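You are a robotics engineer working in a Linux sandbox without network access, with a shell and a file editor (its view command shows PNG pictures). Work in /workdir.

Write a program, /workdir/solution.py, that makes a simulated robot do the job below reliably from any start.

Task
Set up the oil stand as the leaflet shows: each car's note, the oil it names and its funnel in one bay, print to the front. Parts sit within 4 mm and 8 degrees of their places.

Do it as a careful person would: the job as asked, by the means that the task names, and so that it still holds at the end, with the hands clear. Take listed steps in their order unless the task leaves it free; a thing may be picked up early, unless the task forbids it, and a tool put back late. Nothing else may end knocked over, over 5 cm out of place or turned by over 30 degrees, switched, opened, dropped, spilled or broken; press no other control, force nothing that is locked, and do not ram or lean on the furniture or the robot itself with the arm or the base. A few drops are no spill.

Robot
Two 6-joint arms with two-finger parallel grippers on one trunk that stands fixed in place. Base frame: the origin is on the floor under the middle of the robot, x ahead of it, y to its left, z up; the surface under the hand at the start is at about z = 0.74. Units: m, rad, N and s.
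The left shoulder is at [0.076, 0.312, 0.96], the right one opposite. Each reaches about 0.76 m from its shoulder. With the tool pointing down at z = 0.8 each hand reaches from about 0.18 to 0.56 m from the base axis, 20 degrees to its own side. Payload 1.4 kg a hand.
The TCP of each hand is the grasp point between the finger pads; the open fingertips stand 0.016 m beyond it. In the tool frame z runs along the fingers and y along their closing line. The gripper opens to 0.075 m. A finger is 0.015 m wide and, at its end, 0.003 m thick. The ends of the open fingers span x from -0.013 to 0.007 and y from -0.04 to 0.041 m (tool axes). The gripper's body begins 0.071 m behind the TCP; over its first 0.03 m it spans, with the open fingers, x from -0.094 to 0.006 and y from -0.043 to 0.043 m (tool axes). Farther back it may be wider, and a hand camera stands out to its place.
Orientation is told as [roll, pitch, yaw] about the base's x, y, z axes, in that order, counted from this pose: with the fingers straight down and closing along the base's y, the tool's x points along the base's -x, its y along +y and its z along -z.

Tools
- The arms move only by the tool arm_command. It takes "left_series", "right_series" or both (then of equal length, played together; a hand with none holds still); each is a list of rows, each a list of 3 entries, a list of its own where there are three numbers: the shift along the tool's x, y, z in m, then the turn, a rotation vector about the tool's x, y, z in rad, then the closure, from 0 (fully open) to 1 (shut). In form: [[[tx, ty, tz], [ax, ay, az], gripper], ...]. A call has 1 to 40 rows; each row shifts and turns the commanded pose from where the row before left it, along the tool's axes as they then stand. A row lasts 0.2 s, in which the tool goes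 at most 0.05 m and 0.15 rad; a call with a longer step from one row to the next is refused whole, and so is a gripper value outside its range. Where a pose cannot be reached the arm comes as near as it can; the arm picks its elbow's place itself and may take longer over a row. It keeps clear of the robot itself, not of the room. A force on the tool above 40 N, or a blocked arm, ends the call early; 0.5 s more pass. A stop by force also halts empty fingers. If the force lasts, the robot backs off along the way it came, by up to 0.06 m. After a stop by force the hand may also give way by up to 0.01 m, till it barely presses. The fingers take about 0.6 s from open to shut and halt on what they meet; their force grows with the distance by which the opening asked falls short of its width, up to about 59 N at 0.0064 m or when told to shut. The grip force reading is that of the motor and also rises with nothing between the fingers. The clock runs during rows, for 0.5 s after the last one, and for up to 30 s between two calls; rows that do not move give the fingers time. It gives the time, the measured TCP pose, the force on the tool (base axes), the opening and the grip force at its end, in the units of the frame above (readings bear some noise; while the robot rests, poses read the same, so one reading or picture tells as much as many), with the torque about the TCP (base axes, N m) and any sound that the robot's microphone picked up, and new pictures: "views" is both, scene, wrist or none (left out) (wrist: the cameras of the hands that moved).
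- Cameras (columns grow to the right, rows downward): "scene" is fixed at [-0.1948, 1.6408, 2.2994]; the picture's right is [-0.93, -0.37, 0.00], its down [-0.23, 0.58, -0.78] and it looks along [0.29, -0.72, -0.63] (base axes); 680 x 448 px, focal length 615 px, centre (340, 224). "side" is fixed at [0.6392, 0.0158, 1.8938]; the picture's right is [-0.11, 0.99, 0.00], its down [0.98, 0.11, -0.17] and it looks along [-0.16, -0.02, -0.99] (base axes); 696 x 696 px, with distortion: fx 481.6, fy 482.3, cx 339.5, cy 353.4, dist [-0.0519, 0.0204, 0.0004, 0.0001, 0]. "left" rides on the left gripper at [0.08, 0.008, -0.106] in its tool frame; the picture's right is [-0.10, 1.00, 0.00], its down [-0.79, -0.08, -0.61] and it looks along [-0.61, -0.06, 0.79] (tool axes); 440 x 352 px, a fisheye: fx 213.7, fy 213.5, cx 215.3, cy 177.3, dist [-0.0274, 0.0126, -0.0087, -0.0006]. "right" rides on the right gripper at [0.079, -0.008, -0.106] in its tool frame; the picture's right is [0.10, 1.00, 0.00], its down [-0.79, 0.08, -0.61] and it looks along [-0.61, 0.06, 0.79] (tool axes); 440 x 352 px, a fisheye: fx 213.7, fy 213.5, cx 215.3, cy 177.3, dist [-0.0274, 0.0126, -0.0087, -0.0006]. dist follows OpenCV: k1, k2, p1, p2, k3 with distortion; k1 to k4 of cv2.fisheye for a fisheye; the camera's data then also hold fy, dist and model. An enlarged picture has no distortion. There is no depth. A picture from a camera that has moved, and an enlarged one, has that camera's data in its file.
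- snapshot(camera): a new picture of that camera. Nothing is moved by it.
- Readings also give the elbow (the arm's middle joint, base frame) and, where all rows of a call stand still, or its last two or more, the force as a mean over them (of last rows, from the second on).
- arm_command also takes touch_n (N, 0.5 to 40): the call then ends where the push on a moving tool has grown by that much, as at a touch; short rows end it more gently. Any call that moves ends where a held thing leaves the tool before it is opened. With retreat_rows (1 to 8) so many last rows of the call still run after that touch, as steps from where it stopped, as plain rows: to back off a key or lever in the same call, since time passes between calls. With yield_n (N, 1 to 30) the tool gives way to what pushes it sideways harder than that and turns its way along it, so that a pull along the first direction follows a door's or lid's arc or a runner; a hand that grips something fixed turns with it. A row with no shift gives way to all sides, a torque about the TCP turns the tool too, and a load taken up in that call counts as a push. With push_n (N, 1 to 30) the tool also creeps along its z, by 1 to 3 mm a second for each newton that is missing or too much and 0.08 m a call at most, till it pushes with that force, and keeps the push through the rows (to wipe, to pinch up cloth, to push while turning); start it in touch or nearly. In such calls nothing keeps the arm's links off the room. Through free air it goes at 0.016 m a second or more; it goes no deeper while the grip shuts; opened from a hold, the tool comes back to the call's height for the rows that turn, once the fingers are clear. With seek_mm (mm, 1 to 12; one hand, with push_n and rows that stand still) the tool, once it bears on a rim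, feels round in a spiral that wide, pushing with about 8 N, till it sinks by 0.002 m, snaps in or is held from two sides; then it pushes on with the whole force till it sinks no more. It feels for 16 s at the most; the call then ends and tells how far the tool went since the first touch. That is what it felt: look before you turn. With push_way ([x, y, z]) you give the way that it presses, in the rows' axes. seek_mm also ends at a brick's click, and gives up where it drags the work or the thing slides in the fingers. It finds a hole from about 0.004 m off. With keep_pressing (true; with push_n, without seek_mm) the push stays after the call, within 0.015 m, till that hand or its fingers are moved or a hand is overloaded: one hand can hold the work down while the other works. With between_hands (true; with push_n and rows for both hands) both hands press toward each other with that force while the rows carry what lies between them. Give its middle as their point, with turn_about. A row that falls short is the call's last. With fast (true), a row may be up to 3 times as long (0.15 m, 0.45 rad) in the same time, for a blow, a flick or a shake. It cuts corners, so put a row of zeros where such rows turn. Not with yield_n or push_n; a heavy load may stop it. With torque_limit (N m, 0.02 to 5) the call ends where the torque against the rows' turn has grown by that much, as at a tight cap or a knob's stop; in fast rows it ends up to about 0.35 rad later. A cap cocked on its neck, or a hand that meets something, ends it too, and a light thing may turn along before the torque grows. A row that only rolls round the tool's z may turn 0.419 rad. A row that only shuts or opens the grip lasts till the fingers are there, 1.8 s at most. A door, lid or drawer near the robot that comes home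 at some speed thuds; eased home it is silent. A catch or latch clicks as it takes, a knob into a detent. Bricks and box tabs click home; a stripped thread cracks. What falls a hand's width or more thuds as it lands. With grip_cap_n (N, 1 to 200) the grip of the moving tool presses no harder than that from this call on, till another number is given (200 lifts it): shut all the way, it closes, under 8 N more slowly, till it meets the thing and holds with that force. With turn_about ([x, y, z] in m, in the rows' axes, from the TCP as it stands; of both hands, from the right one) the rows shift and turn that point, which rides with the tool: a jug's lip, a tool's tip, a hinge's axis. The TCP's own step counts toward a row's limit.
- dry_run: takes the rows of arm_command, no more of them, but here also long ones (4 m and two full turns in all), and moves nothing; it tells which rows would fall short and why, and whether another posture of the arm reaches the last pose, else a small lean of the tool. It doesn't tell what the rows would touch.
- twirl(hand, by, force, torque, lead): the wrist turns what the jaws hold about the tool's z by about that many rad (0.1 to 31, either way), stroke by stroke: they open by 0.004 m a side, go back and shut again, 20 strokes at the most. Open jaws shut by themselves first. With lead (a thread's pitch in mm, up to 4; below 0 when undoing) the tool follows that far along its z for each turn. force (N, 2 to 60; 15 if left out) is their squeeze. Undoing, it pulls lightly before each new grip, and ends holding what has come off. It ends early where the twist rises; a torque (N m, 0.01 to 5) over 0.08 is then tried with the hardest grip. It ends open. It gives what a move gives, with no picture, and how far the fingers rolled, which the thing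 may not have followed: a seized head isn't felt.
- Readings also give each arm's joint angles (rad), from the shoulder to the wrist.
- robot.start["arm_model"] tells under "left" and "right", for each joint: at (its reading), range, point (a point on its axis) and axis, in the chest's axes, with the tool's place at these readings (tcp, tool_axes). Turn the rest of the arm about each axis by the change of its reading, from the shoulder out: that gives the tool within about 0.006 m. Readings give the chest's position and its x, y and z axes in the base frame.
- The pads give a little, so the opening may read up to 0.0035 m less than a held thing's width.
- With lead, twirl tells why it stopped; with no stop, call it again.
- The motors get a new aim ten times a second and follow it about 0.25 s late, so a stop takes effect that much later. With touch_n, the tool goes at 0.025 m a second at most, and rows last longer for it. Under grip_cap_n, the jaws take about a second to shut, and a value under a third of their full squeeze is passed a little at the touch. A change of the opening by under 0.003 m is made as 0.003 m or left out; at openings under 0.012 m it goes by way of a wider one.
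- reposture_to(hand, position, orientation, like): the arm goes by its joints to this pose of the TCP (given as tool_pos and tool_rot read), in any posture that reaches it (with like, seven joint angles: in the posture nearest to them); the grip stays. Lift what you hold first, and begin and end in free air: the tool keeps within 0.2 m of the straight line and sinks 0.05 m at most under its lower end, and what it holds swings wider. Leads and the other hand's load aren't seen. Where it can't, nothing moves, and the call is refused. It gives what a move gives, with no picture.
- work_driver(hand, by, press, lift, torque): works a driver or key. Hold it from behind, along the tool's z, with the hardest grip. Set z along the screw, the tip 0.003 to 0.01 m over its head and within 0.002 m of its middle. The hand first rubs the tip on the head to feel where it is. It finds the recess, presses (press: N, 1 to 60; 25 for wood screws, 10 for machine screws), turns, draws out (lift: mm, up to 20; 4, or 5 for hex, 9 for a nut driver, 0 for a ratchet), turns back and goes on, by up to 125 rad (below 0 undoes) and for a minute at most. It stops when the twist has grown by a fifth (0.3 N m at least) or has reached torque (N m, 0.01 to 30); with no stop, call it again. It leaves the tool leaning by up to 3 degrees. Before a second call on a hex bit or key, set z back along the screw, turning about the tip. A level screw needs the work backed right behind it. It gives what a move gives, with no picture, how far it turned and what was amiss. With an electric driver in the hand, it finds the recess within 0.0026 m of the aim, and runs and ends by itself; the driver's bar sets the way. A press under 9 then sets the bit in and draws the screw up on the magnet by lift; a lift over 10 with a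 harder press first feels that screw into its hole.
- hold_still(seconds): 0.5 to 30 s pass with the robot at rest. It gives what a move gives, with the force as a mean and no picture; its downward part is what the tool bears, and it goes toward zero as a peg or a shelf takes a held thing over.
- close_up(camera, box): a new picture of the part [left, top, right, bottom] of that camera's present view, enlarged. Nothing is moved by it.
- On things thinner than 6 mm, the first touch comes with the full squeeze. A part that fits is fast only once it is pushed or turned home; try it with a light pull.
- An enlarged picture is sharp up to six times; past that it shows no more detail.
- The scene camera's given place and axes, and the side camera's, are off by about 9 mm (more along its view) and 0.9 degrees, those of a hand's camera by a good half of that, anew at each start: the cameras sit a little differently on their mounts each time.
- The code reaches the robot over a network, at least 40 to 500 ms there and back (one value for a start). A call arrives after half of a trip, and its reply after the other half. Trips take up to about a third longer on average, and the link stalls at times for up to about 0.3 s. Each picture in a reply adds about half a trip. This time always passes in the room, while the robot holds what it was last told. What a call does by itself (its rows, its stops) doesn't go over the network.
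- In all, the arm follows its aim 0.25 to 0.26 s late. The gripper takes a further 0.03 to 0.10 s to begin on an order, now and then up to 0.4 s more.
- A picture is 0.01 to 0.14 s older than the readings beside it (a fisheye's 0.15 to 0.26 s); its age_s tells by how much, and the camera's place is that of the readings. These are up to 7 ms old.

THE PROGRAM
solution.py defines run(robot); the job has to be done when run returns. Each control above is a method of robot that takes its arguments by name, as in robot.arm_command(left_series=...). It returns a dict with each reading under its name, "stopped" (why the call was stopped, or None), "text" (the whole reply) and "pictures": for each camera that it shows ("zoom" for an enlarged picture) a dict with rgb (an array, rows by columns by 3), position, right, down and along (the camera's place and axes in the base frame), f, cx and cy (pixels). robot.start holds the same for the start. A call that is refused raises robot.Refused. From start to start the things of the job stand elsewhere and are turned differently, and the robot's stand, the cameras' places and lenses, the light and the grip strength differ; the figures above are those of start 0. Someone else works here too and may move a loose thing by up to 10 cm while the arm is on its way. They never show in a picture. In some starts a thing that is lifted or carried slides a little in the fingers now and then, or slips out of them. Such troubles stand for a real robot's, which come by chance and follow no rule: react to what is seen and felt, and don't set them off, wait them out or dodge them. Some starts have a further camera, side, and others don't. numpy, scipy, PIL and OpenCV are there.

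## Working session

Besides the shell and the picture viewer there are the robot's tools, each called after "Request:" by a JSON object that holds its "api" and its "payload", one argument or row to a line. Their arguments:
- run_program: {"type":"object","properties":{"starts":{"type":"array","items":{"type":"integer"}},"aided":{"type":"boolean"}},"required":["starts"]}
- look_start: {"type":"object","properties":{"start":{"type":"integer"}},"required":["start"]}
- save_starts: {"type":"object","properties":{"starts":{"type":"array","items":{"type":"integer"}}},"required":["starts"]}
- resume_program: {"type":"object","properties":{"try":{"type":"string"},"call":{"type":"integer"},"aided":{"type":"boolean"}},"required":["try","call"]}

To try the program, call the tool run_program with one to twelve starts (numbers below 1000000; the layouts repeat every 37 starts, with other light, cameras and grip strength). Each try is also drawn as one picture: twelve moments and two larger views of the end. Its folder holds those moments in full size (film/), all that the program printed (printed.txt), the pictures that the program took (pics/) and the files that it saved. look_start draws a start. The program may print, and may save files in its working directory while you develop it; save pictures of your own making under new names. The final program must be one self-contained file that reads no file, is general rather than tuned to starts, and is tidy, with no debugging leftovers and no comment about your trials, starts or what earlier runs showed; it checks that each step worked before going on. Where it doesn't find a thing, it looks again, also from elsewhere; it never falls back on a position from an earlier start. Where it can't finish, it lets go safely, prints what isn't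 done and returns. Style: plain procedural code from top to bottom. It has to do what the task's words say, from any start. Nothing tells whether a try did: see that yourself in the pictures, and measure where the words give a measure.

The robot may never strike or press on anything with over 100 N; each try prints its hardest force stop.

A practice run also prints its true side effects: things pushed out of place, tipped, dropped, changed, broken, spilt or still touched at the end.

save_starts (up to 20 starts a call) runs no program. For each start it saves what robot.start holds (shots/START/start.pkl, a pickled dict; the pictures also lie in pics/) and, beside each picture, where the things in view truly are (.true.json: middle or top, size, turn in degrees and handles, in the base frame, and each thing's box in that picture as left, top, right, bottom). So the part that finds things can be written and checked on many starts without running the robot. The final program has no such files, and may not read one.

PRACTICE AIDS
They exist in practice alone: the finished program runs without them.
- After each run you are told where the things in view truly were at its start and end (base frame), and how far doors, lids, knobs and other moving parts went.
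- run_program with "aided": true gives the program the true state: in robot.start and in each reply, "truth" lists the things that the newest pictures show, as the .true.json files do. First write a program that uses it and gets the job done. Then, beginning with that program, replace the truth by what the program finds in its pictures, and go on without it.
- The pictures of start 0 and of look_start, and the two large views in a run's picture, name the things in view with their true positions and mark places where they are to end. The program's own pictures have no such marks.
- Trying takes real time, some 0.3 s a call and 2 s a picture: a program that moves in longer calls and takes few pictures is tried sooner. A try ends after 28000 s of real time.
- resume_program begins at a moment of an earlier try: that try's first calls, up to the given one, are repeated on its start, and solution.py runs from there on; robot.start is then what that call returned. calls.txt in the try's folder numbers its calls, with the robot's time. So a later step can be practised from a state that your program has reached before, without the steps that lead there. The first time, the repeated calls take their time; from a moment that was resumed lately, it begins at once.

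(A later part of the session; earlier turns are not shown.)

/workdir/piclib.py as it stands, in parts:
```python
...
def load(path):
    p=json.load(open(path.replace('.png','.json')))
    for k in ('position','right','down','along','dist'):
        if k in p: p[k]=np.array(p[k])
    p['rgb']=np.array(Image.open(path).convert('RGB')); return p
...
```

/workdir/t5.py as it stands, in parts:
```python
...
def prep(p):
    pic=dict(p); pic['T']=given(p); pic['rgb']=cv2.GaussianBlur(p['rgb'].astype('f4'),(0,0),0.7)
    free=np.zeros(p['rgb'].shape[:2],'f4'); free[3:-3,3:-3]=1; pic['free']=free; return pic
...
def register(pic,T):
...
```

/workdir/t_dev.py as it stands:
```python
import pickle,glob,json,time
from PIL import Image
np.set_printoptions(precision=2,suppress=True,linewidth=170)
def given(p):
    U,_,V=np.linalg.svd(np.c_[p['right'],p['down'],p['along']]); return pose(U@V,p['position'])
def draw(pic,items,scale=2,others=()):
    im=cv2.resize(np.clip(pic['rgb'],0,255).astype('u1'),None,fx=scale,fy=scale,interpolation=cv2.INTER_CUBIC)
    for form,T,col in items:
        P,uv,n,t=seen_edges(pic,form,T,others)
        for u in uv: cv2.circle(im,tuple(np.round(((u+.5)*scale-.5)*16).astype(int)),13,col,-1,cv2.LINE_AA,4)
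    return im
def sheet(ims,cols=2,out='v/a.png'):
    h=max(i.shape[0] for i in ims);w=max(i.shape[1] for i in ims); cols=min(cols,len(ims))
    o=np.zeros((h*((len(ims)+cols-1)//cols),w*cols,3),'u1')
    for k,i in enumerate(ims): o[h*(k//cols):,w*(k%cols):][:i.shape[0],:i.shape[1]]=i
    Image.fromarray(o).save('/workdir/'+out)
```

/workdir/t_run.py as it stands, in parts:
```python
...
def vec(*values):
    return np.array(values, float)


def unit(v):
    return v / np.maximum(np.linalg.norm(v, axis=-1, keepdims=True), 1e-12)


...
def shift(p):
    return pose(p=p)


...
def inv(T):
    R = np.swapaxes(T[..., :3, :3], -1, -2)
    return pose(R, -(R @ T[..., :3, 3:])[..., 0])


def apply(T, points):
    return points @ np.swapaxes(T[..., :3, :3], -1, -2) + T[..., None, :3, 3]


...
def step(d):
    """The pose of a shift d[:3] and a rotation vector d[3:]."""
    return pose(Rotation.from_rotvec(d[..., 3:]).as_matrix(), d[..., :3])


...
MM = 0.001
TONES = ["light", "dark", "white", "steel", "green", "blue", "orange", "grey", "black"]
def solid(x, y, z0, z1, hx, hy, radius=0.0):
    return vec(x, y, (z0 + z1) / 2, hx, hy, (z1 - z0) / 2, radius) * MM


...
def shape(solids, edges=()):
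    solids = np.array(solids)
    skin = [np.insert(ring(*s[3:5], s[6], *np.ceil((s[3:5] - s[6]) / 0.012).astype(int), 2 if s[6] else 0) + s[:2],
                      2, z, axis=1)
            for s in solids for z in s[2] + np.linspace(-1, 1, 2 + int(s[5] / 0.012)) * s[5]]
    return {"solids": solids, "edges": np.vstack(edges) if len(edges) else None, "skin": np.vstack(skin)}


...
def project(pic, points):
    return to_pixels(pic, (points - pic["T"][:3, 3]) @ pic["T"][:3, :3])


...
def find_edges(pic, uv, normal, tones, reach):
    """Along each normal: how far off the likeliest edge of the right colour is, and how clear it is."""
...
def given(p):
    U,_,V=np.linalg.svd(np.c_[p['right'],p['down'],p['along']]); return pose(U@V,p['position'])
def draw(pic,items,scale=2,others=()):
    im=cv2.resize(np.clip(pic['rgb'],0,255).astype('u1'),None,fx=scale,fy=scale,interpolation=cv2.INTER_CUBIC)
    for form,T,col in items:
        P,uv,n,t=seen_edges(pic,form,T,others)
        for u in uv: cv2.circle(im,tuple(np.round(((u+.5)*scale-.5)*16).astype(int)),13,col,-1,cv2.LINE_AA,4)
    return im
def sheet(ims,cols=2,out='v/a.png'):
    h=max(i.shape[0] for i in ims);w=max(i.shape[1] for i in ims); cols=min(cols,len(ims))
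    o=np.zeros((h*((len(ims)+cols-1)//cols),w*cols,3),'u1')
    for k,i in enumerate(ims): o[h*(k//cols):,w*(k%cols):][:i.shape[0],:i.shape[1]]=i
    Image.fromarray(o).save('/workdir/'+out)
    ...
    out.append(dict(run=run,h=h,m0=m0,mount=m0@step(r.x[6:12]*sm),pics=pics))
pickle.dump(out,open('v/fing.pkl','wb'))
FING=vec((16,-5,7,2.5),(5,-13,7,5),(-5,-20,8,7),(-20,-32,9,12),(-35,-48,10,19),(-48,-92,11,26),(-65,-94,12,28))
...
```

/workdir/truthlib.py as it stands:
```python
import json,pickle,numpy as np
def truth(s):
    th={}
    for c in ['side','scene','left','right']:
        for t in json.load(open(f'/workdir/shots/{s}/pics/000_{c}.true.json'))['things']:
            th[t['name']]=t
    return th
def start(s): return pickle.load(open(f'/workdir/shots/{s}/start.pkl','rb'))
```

View /workdir/v/a.png

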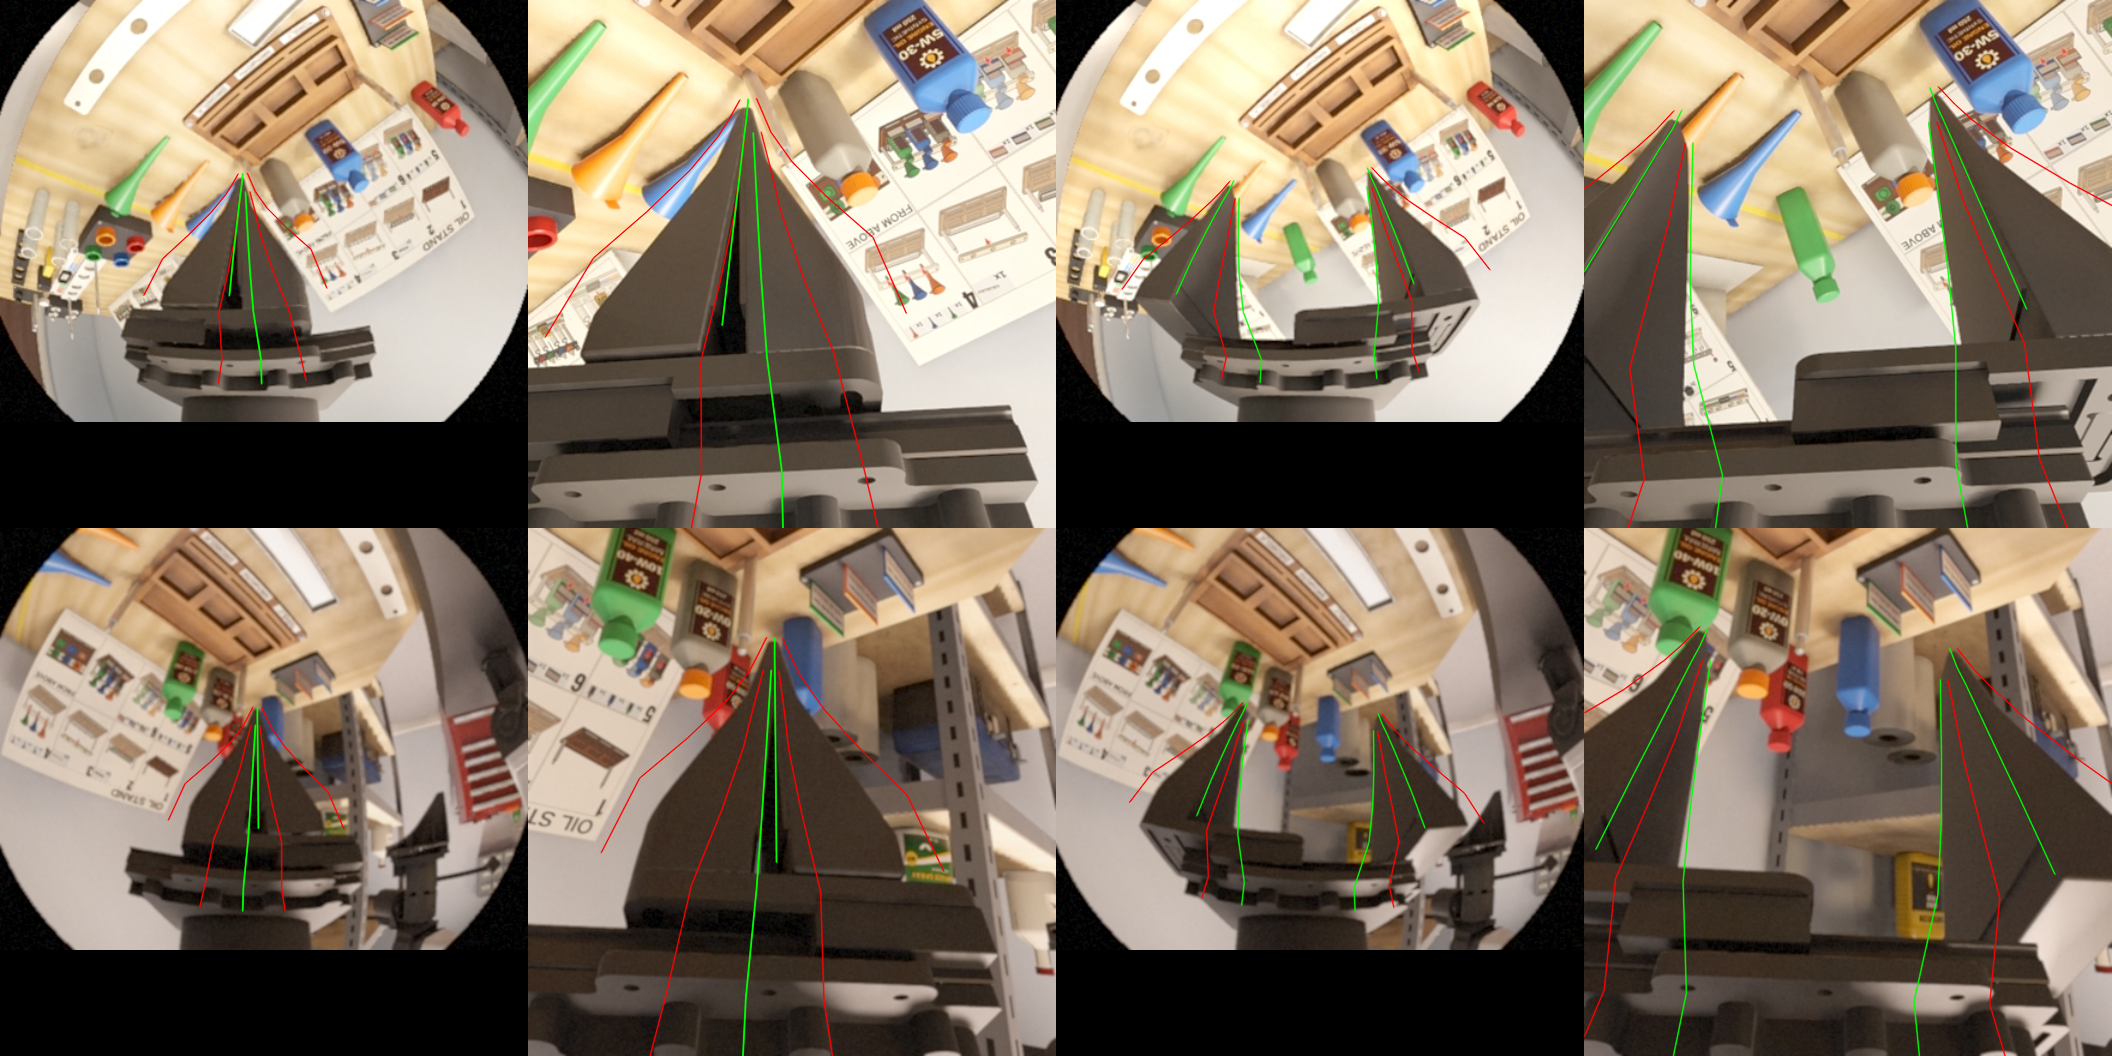

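```bash
cd /workdir && sed -n '1,/^ST=/p' t5.py > t8.py && cat >> t8.py <<'EOF'
out=pickle.load(open('v/fing.pkl','rb'))
KZ=vec(15,8,0,-10,-22,-34,-44); KB=vec(11,5,-5,-20,-35)
def ridges(p,w):
    rows=[]
    A=np.c_[p[0]+0*KZ,p[1:8],KZ]; B=np.c_[p[8:13],p[13:18],KB]
    for s in (-1,1):
        for R,o in ((A,1),(B,-1)):
            V=np.vstack([np.linspace(a,b,5,endpoint=False) for a,b in zip(R,R[1:])]+[R[-1:]])*MM; V[:,1]=s*(w/2+V[:,1])
            rows.append(np.c_[(V[1:]+V[:-1])/2,unit(V[1:]-V[:-1]),np.tile(vec(0,s*o,0,1,0,0,0,0,0,TONES.index('black')),(len(V)-1,1))])
    return {'edges':np.vstack(rows)}
p0=vec(6.5,2,3,5,8,12,16,19, -7,-13,-20,-32,-48, 0,0,0.5,1,2); n=len(p0)
obs=[]
for k,o in enumerate(out):
    for p in o['pics']:
        if p['w']<0.03: continue
        pic=prep(p); obs.append((pic,k,p['rel'],p['w']))
sm=vec(.0013,.0007,.0007,.0015,.006,.008); x=np.zeros(n+36)
def cam(x,o): return out[o[1]]['mount']@step(x[n+6*o[1]:][:6]*sm)@o[2]
def pts(x,o):
    o[0]['T']=cam(x,o); return project(o[0],ridges(p0+x[:n],o[3])['edges'][:,:3])
for reach in (14,10,7,5,4,3,3,2):
    G=[]
    for o in obs:
        uv=pts(x,o); E=ridges(p0+x[:n],o[3])['edges']
        nr=unit(project(o[0],E[:,:3]+1e-4*E[:,3:6])-uv)[:,::-1]*(1,-1); nr*=np.sign(((project(o[0],E[:,:3]+1e-4*E[:,6:9])-uv)*nr).sum(1))[:,None]
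        off,cl=find_edges(o[0],uv,nr,E[:,15].astype(int),reach); G.append((uv+off[:,None]*nr,nr,cl))
    def res(x): return np.concatenate([((pts(x,o)-g)*nr).sum(1)*cl*0.8 for o,(g,nr,cl) in zip(obs,G)]+[x[:n]/4,x[n:]])
    x=least_squares(res,x,loss='cauchy',f_scale=reach/4,max_nfev=8).x
print('x',(p0+x[:n])[0],'t',(p0+x[:n])[1:8],'bx',(p0+x[:n])[8:13],'bg',(p0+x[:n])[13:]); print(x[n:].reshape(6,6)); r=res(x); print(np.median(np.abs(r[r!=0])))
ims=[]
for o in obs[2::4]+obs[3::8]:
    o[0]['T']=cam(x,o); ims.append(draw(o[0],[(ridges(p0+x[:n],o[3]),np.eye(4),(0,255,0))],1.6)[150*(o[0]['rgb'].shape[0]<400):][:420])
sheet(ims,3)
for k,o in enumerate(out): o['mount2']=o['mount']@step(x[n+6*k:][:6]*sm)
pickle.dump(out,open('v/fing.pkl','wb'))
EOF
cat p_geom.py p_shapes.py p_vision.py t_dev.py t8.py > t_run.py && python t_run.py
```

```text
x 8.304538868654316 t [ 2.54  3.92  5.34  7.02 11.74 16.91 21.02] bx [ -7.62 -12.5  -21.77 -35.15 -49.06] bg [ 0.12 -0.01  0.45  1.38  2.34]
[[ 0.39 -5.57  2.46 -0.03 -0.33  0.05]
 [-0.07 -3.94 -0.05 -0.05  0.16 -0.14]
 [ 0.16 -4.12  1.01 -0.02 -0.18  0.26]
 [-0.15 -4.22  1.33  1.97 -0.08 -0.09]
 [-0.   -5.94  3.65 -0.01 -0.08 -0.05]
 [ 0.25 -2.84 -0.21  0.7   0.05  0.44]]
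0.11886337316954868
```

View /workdir/v/a.png

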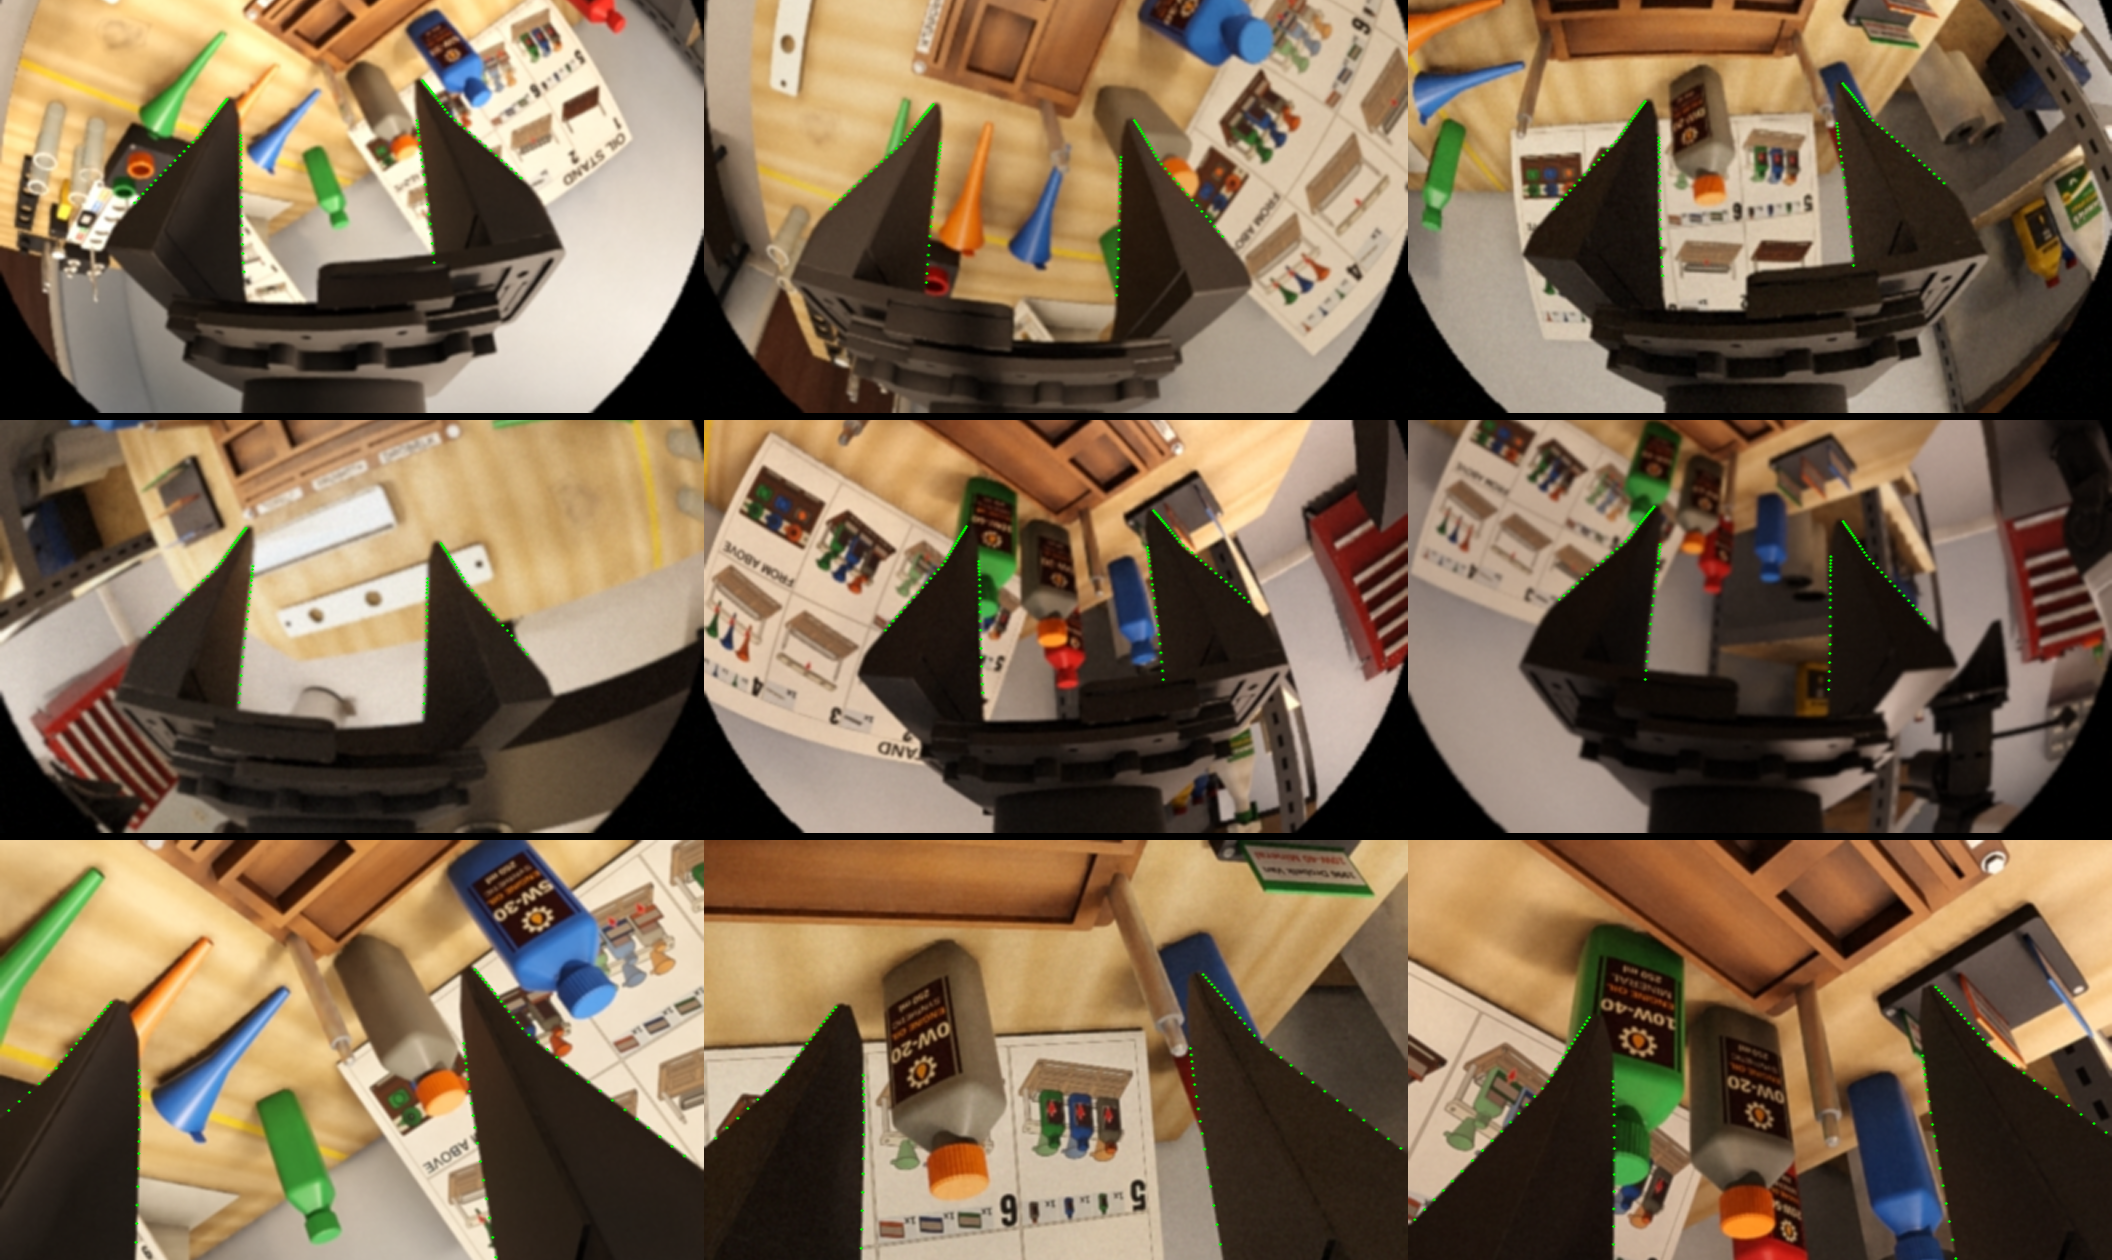

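```bash
cd /workdir && cat ex4.py handview.py; ls runs/008_start0/pics
```

```text
def run(robot):
    setup(robot)
    h='right'
    goj(h,tool([0.35,-0.3,1.05],tilt=20),quiet=True)
    for yaw in (0,90):
        G=tool([0.62,-0.1,1.15],tilt=90,az=20,yaw=20+yaw)
        goj(h,G,g=0)
        c=apply(G,vec([-0.02,0,-0.07]))[0]
        zoomat('side',c,0.13)
        zoomat('side',G[:3,3],0.06)
        zoomat('side',apply(G,vec([-0.02,0,-0.3]))[0],0.3)
        if yaw==0:
            send(h,[G]*6,1.0); zoomat('side',c,0.13)
    done()
from p_geom import *
import pickle,glob
from PIL import Image
L=pickle.load(open(sorted(glob.glob('runs/*_start0'))[-1]+'/log.pkl','rb'))
ims=[]
k=0
for l in L:
    if l[0]=='move': T=read_pose(l[2],'right')
    if l[0]=='zoom':
        p=l[2]['pictures']['zoom']; k+=1
        if k in (2,3,6,7): continue
        a=np.arange(-0.13,0.13,0.0004); zs=np.arange(0.04,-0.24,-0.0004)
        A,Zs=np.meshgrid(a,zs)
        side=abs(T[2,1])>0.7
        P=np.stack([A,0*A,Zs],-1) if side else np.stack([0*A-0.02,A,Zs],-1)
        v=(apply(T,P)-p['position'])@np.array([p['right'],p['down'],p['along']]).T
        m=(p['f']*v[...,:2]/v[...,2:]+[p['cx'],p['cy']]).astype('f4')
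        im=cv2.remap((255*(p['rgb']/255.)**0.6).astype('u1'),m[...,0],m[...,1],cv2.INTER_CUBIC)
        for i in range(0,len(zs),50): cv2.line(im,(0,i),(len(a),i),(0,0,255)); cv2.putText(im,'%d'%round(zs[i]*1000),(2,i-2),0,0.4,(0,0,255))
        for i in range(25,len(a),50): cv2.line(im,(i,0),(i,len(zs)),(0,0,255)); cv2.putText(im,'%d'%round(a[i]*1000),(i+2,12),0,0.4,(0,0,255))
        ims.append(im)
Image.fromarray(np.hstack(ims)).save('v/a.png')
000_left.json
000_left.png
000_right.json
000_right.png
000_scene.json
000_scene.png
000_side.json
000_side.png
004_zoom.json
004_zoom.png
005_zoom.json
005_zoom.png
006_zoom.json
006_zoom.png
008_zoom.json
008_zoom.png
011_zoom.json
011_zoom.png
012_zoom.json
012_zoom.png
013_zoom.json
013_zoom.png
```

```bash
cd /workdir && sed -i "s#sorted(glob.glob('runs/\*_start0'))\[-1\]#'runs/008_start0'#" handview.py && python handview.py
```

```text
(no output)
```

View /workdir/v/a.png

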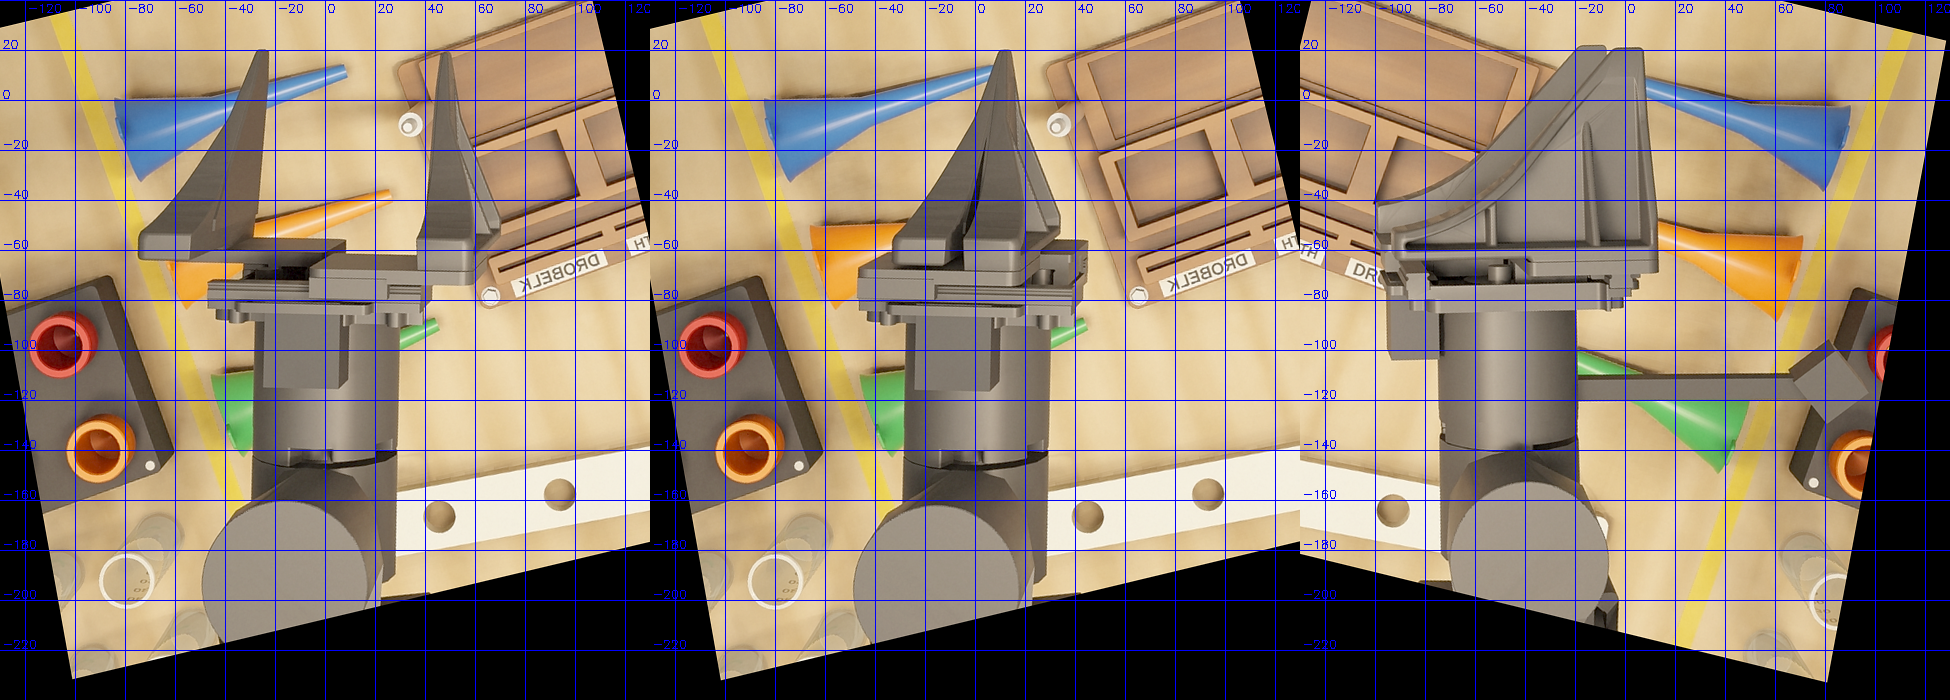

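```bash
cd /workdir && python - <<'EOF'
from truthlib import *
seen={}
for s in range(49):
    try: t=truth(s)
    except Exception as e: continue
    n=np.array(t['orange oil note']['centre']); S=np.array([n[0]+0.0255,n[1]-0.215,0.74])
    for k,v in t.items():
        seen.setdefault(k,[]).append((np.array(v['centre'])-S,v['size'],v['yaw'],v['tilt']))
for k,v in seen.items():
    P=np.array([x[0] for x in v])*1e3
    print(k,len(v),P.min(0).round(),P.max(0).round(),v[0][1:],)
import glob
for f in glob.glob('runs/00[57]*/log.pkl'):
    for l in pickle.load(open(f,'rb')):
        for t in l[2].get('truth') or []:
            if t['name'] not in seen: seen[t['name']]=1; print(f,t)
EOF
cat > t9.py <<'EOF'
from truthlib import *
ims=[]
BOX=[solid(290,6,0,60,75,195),solid(325,6,0,165,65,195),solid(365,6,0,275,55,195),solid(-125,-580,0,100,125,225),solid(-40,-412,0,58,62,62),solid(120,-640,0,275,130,215),solid(150,620,-700,900,230,260)]
for s in (0,12,8):
    t=truth(s); n=t['orange oil note']['centre']; S=shift([n[0]+0.0255,n[1]-0.215,0.74]); st=start(s)
    for c in ('side','scene'):
        p=st['pictures'][c]; im=cv2.resize(p['rgb'],None,fx=1,fy=1); C=inv(given(p))@S
        K=np.array([[p['f'],0,p['cx']],[0,p.get('fy',p['f']),p['cy']],[0,0,1]])
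        for b in BOX:
            V=np.array([[i,j,k] for i in(-1,1) for j in(-1,1) for k in(-1,1)])*b[3:6]+b[:3]
            for i in range(8):
                for j in (1,2,4):
                    if not i&j:
                        P=apply(C,np.linspace(V[i],V[i+j],12)); P=P[P[:,2]>0.3]
                        if len(P)>1:
                            u=cv2.projectPoints(P,np.zeros(3),np.zeros(3),K,np.array(p.get('dist',[0.]*5),float))[0]
                            cv2.polylines(im,[u.astype('i4')],False,(255,0,255) if b[1]<.5 else (0,255,0),1,cv2.LINE_AA)
        ims.append(im)
sheet(ims[::2]+ims[1::2],3)
EOF
cat p_geom.py p_shapes.py p_vision.py t_dev.py t9.py > t_run.py && python t_run.py
```

```text
Traceback (most recent call last):
  File "<stdin>", line 8, in <module>
KeyError: 'size'
```

View /workdir/v/a.png

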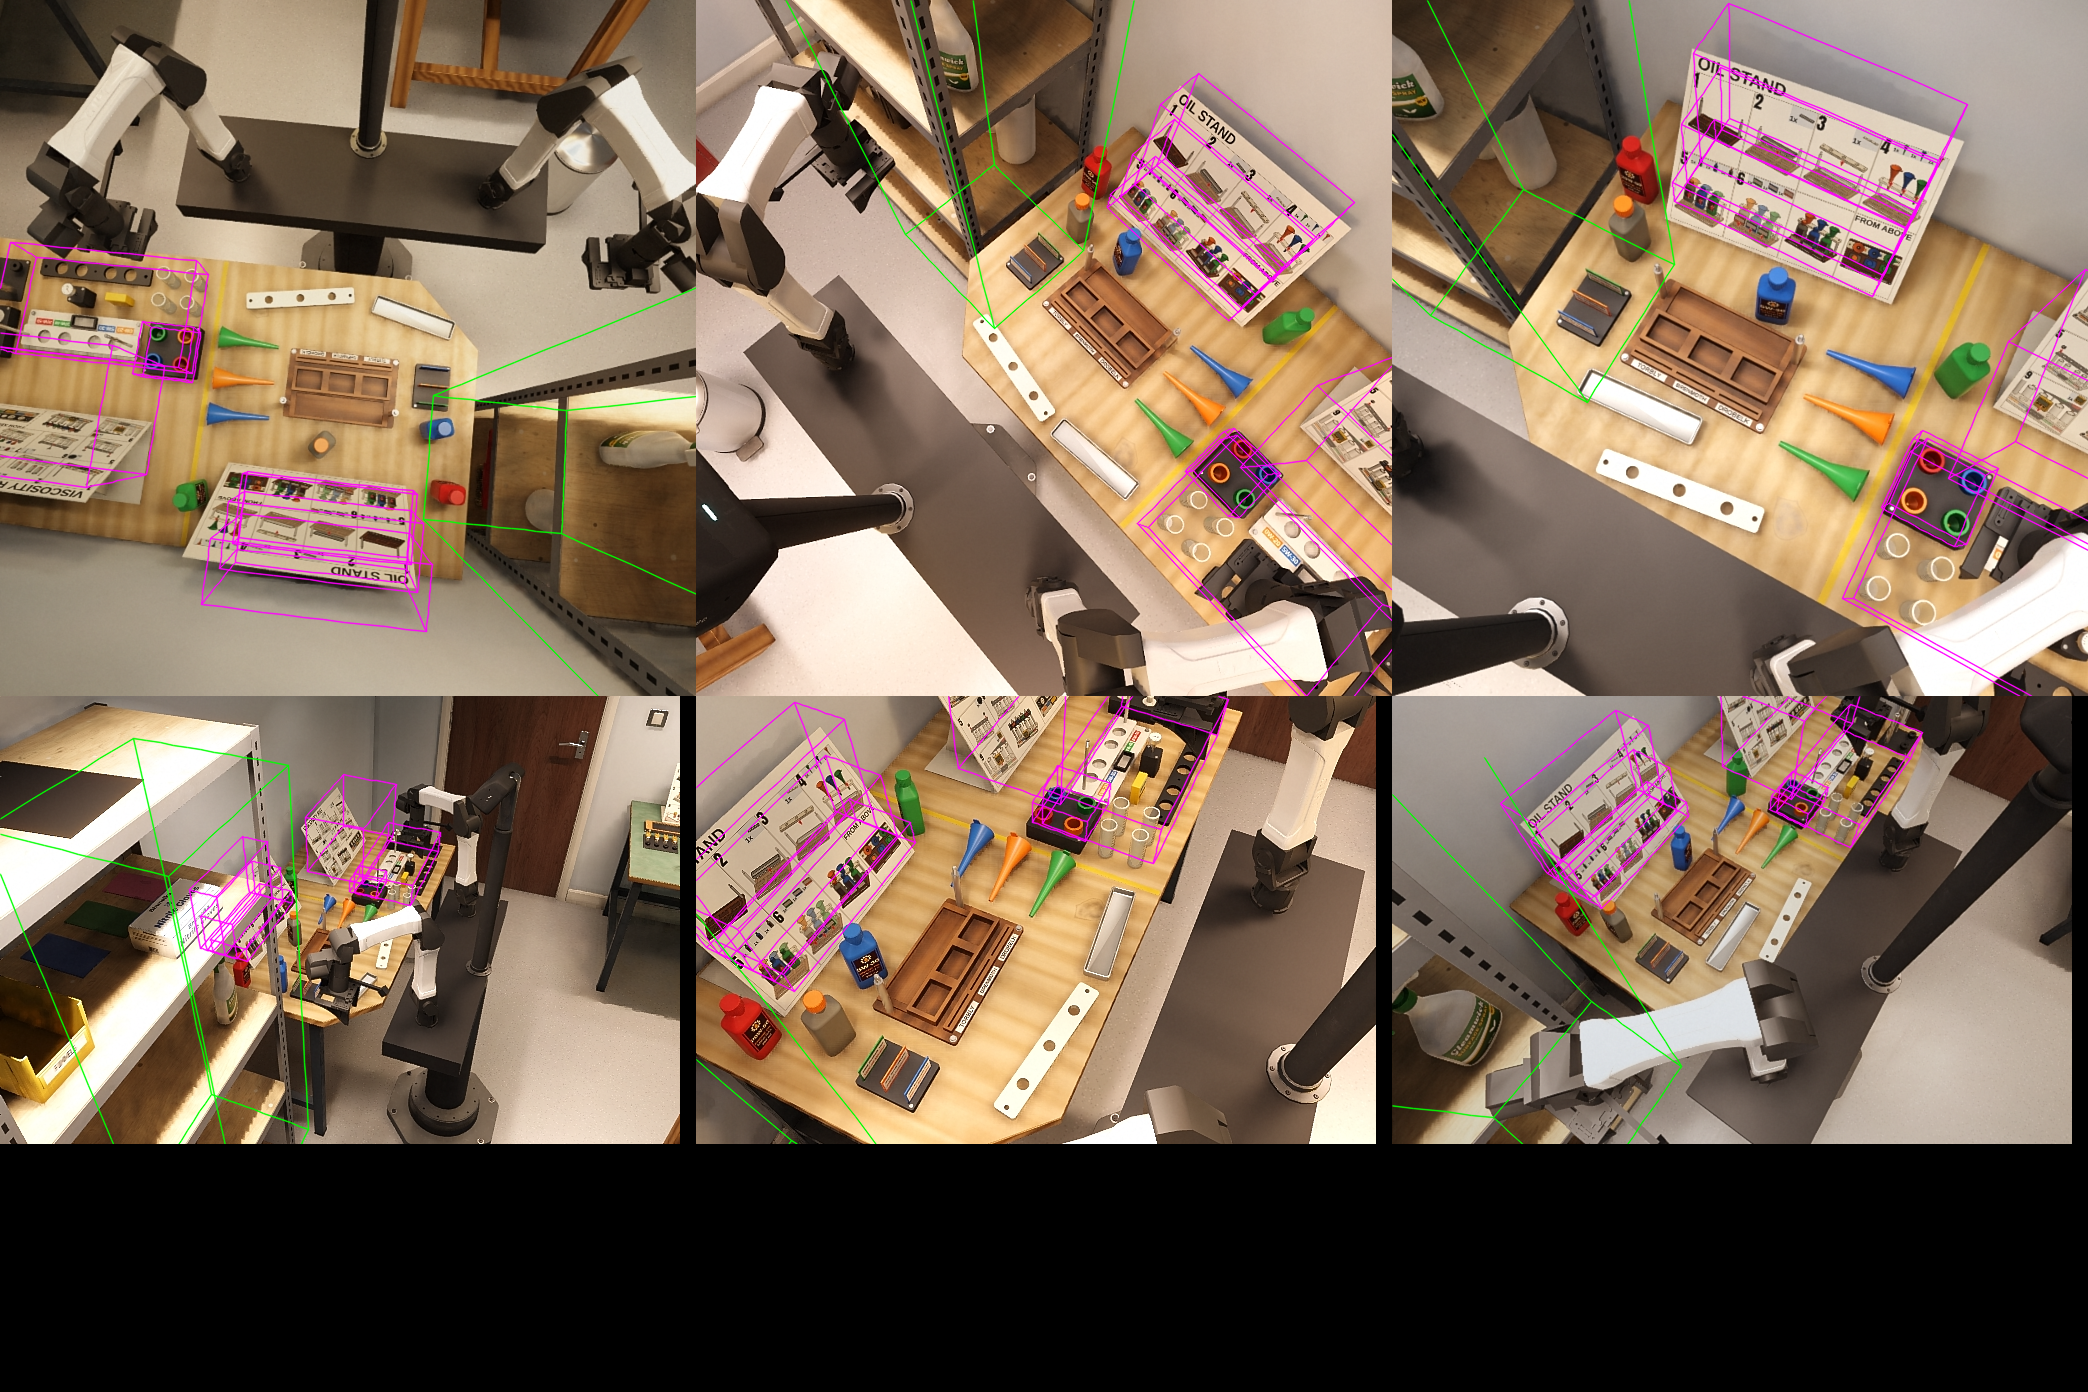

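```bash
cd /workdir && python - <<'EOF'
from truthlib import *
seen={}
for s in range(49):
    t=truth(s)
    n=np.array(t['orange oil note']['centre']); S=np.array([n[0]+0.0255,n[1]-0.215,0.74])
    for k,v in t.items():
        if 'size' in v: seen.setdefault(k,[]).append((np.array(v['centre'])-S,v['size'],v['yaw'],v['tilt']))
        elif k not in seen: seen[k]=[]; print(v)
for k,v in seen.items():
    if v and 'funnel' not in k[6:] and 'note' not in k:
        P=np.array([x[0] for x in v])*1e3
        print(k,len(v),P.min(0).round(),P.max(0).round(),v[0][1:],)
EOF
sed -n '1,/^data=/p' t5.py > t9.py; cat >> t9.py <<'EOF'
from truthlib import *
R={}
for s in (0,12,8):
    t=truth(s); n=t['orange oil note']['centre']; S=shift([n[0]+0.0255,n[1]-0.215,0.74]); p=dict(start(s)['pictures']['side'])
    K=np.array([[p['f'],0,p['cx']-.5],[0,p.get('fy',p['f']),p['cy']-.5],[0,0,1]]); D=np.array(p['dist'],float)
    p['rgb']=cv2.undistort(p['rgb'],K,D); p['model']=None; pic=prep(p); T1,met,_,_=register(pic,S); print(met)
    R[s]=(inv(T1)@pic['T'],K,D)
def ray(s,u):
    C,K,D=R[s]; return C[:3,3],unit(C[:3,:3]@np.r_[cv2.undistortPoints(np.array([[u]],float),K,D)[0,0],1])
def tri(obs):
    A=0;b=0
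    for s,u in obs:
        o,d=ray(s,u); M=np.eye(3)-np.outer(d,d); A=A+M; b=b+M@o
    return (np.linalg.solve(A,b)*1e3).round()
def onz(s,u,z=0):
    o,d=ray(s,u); return ((o+d*(z-o[2])/d[2])*1e3).round()
print('leaf',tri([(0,(229,463)),(12,(550,326)),(8,(503,303))]),tri([(0,(410,485)),(12,(413,209)),(8,(275,231))]),tri([(0,(416,587)),(12,(485,85)),(8,(301,48))]),tri([(0,(183,556)),(12,(652,225)),(8,(572,134))]))
print('bench',[onz(0,u) for u in((478,352),(437,281),(462,579),(225,258),(100,525))],[onz(8,u) for u in((129,330),(116,426),(276,100))])
print('leaf2',onz(0,(153,423)),onz(8,(602,408)),onz(0,(90,502),.26),onz(0,(140,502)),onz(8,(650,325)))
A=[];b=[]
for s,us in ((0,((476,406),(696,352))),(12,((272,250),(174,0))),(8,((120,330),(0,90)))):
    for u in us:
        o,d=ray(s,u); n=unit(vec(-d[1],d[0])); A.append(n); b.append(n@o[:2])
x=np.linalg.lstsq(np.array(A),np.array(b),rcond=None)[0]; print('post',x*1e3,(np.array(A)@x-b)*1e3)
print('beam',[ (onz(0,u,z)+[535,0,740]) for z in (.1,.16) for u in((177,208),(544,247))])
EOF
cat p_geom.py p_shapes.py p_vision.py t_dev.py t9.py > t_run.py && python t_run.py
```

```text
{'name': 'spray bottle trigger', 'centre': [0.546, 0.604, 1.173], 'handles': [[0.544, 0.611, 1.168]], 'moves': 'turns', 'axis': [-0.94, -0.34, 0.0], 'pivot': [0.548, 0.601, 1.196], 'now': -0.0, 'shut_open': [0.0, 20.0]}
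drip tray 49 [-233. -190.    9.] [-115.  156.    9.] ([0.205, 0.049, 0.018], -104.0, 0)
funnel rail 49 [-250. -167.    6.] [-196.   72.    6.] ([0.266, 0.04, 0.012], -81.0, 0)
small grey oil bottle 49 [-150. -103.   73.] [136. 248.  73.] ([0.058, 0.042, 0.146], 142.0, 0)
small blue oil bottle 49 [-192.  -52.   73.] [148. 301.  73.] ([0.058, 0.042, 0.146], 108.0, 0)
small green oil bottle 49 [-188. -378.   73.] [279.  47.  73.] ([0.058, 0.042, 0.146], -165.0, 0)
measuring glass 49 [-216. -446.   42.] [-150. -378.   42.] ([0.032, 0.032, 0.084], -90.0, 0)
yellow timer 20 [-153. -565.   26.] [-152. -565.   26.] ([0.052, 0.02, 0.052], -90.0, 0)
orange flow cup 15 [ -77. -378.   31.] [ -76. -378.   31.] ([0.038, 0.038, 0.049], -90.0, 0)
red flow cup 13 [  -9. -378.   31.] [  -9. -378.   31.] ([0.038, 0.038, 0.049], -90.0, 0)
green flow cup 15 [ -77. -446.   31.] [ -76. -446.   31.] ([0.038, 0.038, 0.049], -90.0, 0)
dial thermometer 12 [-149. -659.   51.] [-148. -659.   51.] ([0.029, 0.029, 0.094], -90.0, 1)
spray bottle 5 [ 74. 570. 343.] [ 74. 570. 343.] ([0.111, 0.058, 0.27], -70.0, 0)
small red oil bottle 2 [210. 262.  73.] [210. 262.  73.] ([0.058, 0.042, 0.146], -90.0, 0)
blue flow cup 1 [  -9. -446.   31.] [  -9. -446.   31.] ([0.038, 0.038, 0.049], -90.0, 0)
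0.5866688733621863
0.7633125724424944
0.7838666337073669
leaf [ 200. -224.   47.] [207. 203. -50.] [342. 193. 276.] [ 331. -211.  317.]
bench [array([-124.,  324.,    0.]), array([-292.,  209.,    0.]), array([406., 324.,   0.]), array([-294., -329.,    0.]), array([ 385., -526.,    0.])] [array([-115.,  305.,    0.]), array([-262.,  232.,    0.]), array([408., 322.,   0.])]
leaf2 [ 135. -440.    0.] [ 133. -443.    0.] [ 284. -431.  260.] [ 321. -440.    0.] [ 307. -463.    0.]
post [-47.25 473.53] [ 10.19  -4.33  -8.06 -35.73 -16.1   55.39]
beam [array([ 164., -433.,  840.]), array([165., 436., 840.]), array([ 191., -408.,  900.]), array([192., 412., 900.])]
```

```bash
cd /workdir && cat > t10.py <<'EOF'
cal=pickle.load(open('v/cal.pkl','rb')); ims=[]
def rect(run,P,sel=lambda d:True):
    L=pickle.load(open(f'runs/{run}/log.pkl','rb')); n={t['name']:t for t in L[0][2]['truth']}['orange oil note']['centre']
    S=shift([n[0]+0.02,n[1]-0.215,0.74]); ls=[l for l in L if l[1] and l[1][-1] in('cal','calzoom')]; st=[]
    for l,d in zip(ls,cal[run]):
        if d['kind']!='move': continue
        p=dict(list(l[2]['pictures'].values())[0]); p['T']=inv(S)@d['cam']; raw=p['rgb'].astype('f4')
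        dark=cv2.morphologyEx((cv2.GaussianBlur(raw,(0,0),1.5).max(2)<40).astype('u1'),cv2.MORPH_OPEN,np.ones((15,15)))
        raw[cv2.dilate(dark,np.ones((7,7)))>0]=np.nan; raw[0]=raw[-1]=np.nan; raw[:,0]=raw[:,-1]=np.nan
        u=project(p,P).astype('f4'); st.append(cv2.remap(raw,u,None,cv2.INTER_LINEAR,borderMode=cv2.BORDER_REPLICATE))
    return np.nan_to_num(np.nanmedian(st,0)).astype('u1')
def grid(im,a,b,k):
    for i in range(0,len(a),k): cv2.line(im,(0,i),(len(b),i),(0,0,255)); cv2.putText(im,'%d'%round(a[i]*1000),(2,i-2),0,0.4,(0,0,255))
    for i in range(0,len(b),k): cv2.line(im,(i,0),(i,len(a)),(0,0,255)); cv2.putText(im,'%d'%round(b[i]*1000),(i+2,12),0,0.4,(0,0,255))
    return im
import warnings; warnings.simplefilter('ignore')
xs=np.arange(.45,-.35,-.00125); ys=np.arange(.6,-.6,-.00125); A,B=np.meshgrid(xs,ys,indexing='ij')
ims.append(grid(rect('007_start27',np.stack([A,B,0*A],-1)),xs,ys,40))
ims.append(grid(rect('007_start27',np.stack([A,B,0*A+.25],-1)),xs,ys,40))
zs=np.arange(.4,-.05,-.00125); A,B=np.meshgrid(zs,ys,indexing='ij')
ims.append(grid(rect('007_start27',np.stack([.222+A*.42,B,A],-1)),zs,ys,40))
ims.append(grid(rect('007_start27',np.stack([A*0-.03,B,A],-1)),zs,ys,40))
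sheet(ims,2)
EOF
cat p_geom.py p_shapes.py p_vision.py t_dev.py t10.py > t_run.py && python t_run.py
```

```text
(no output)
```

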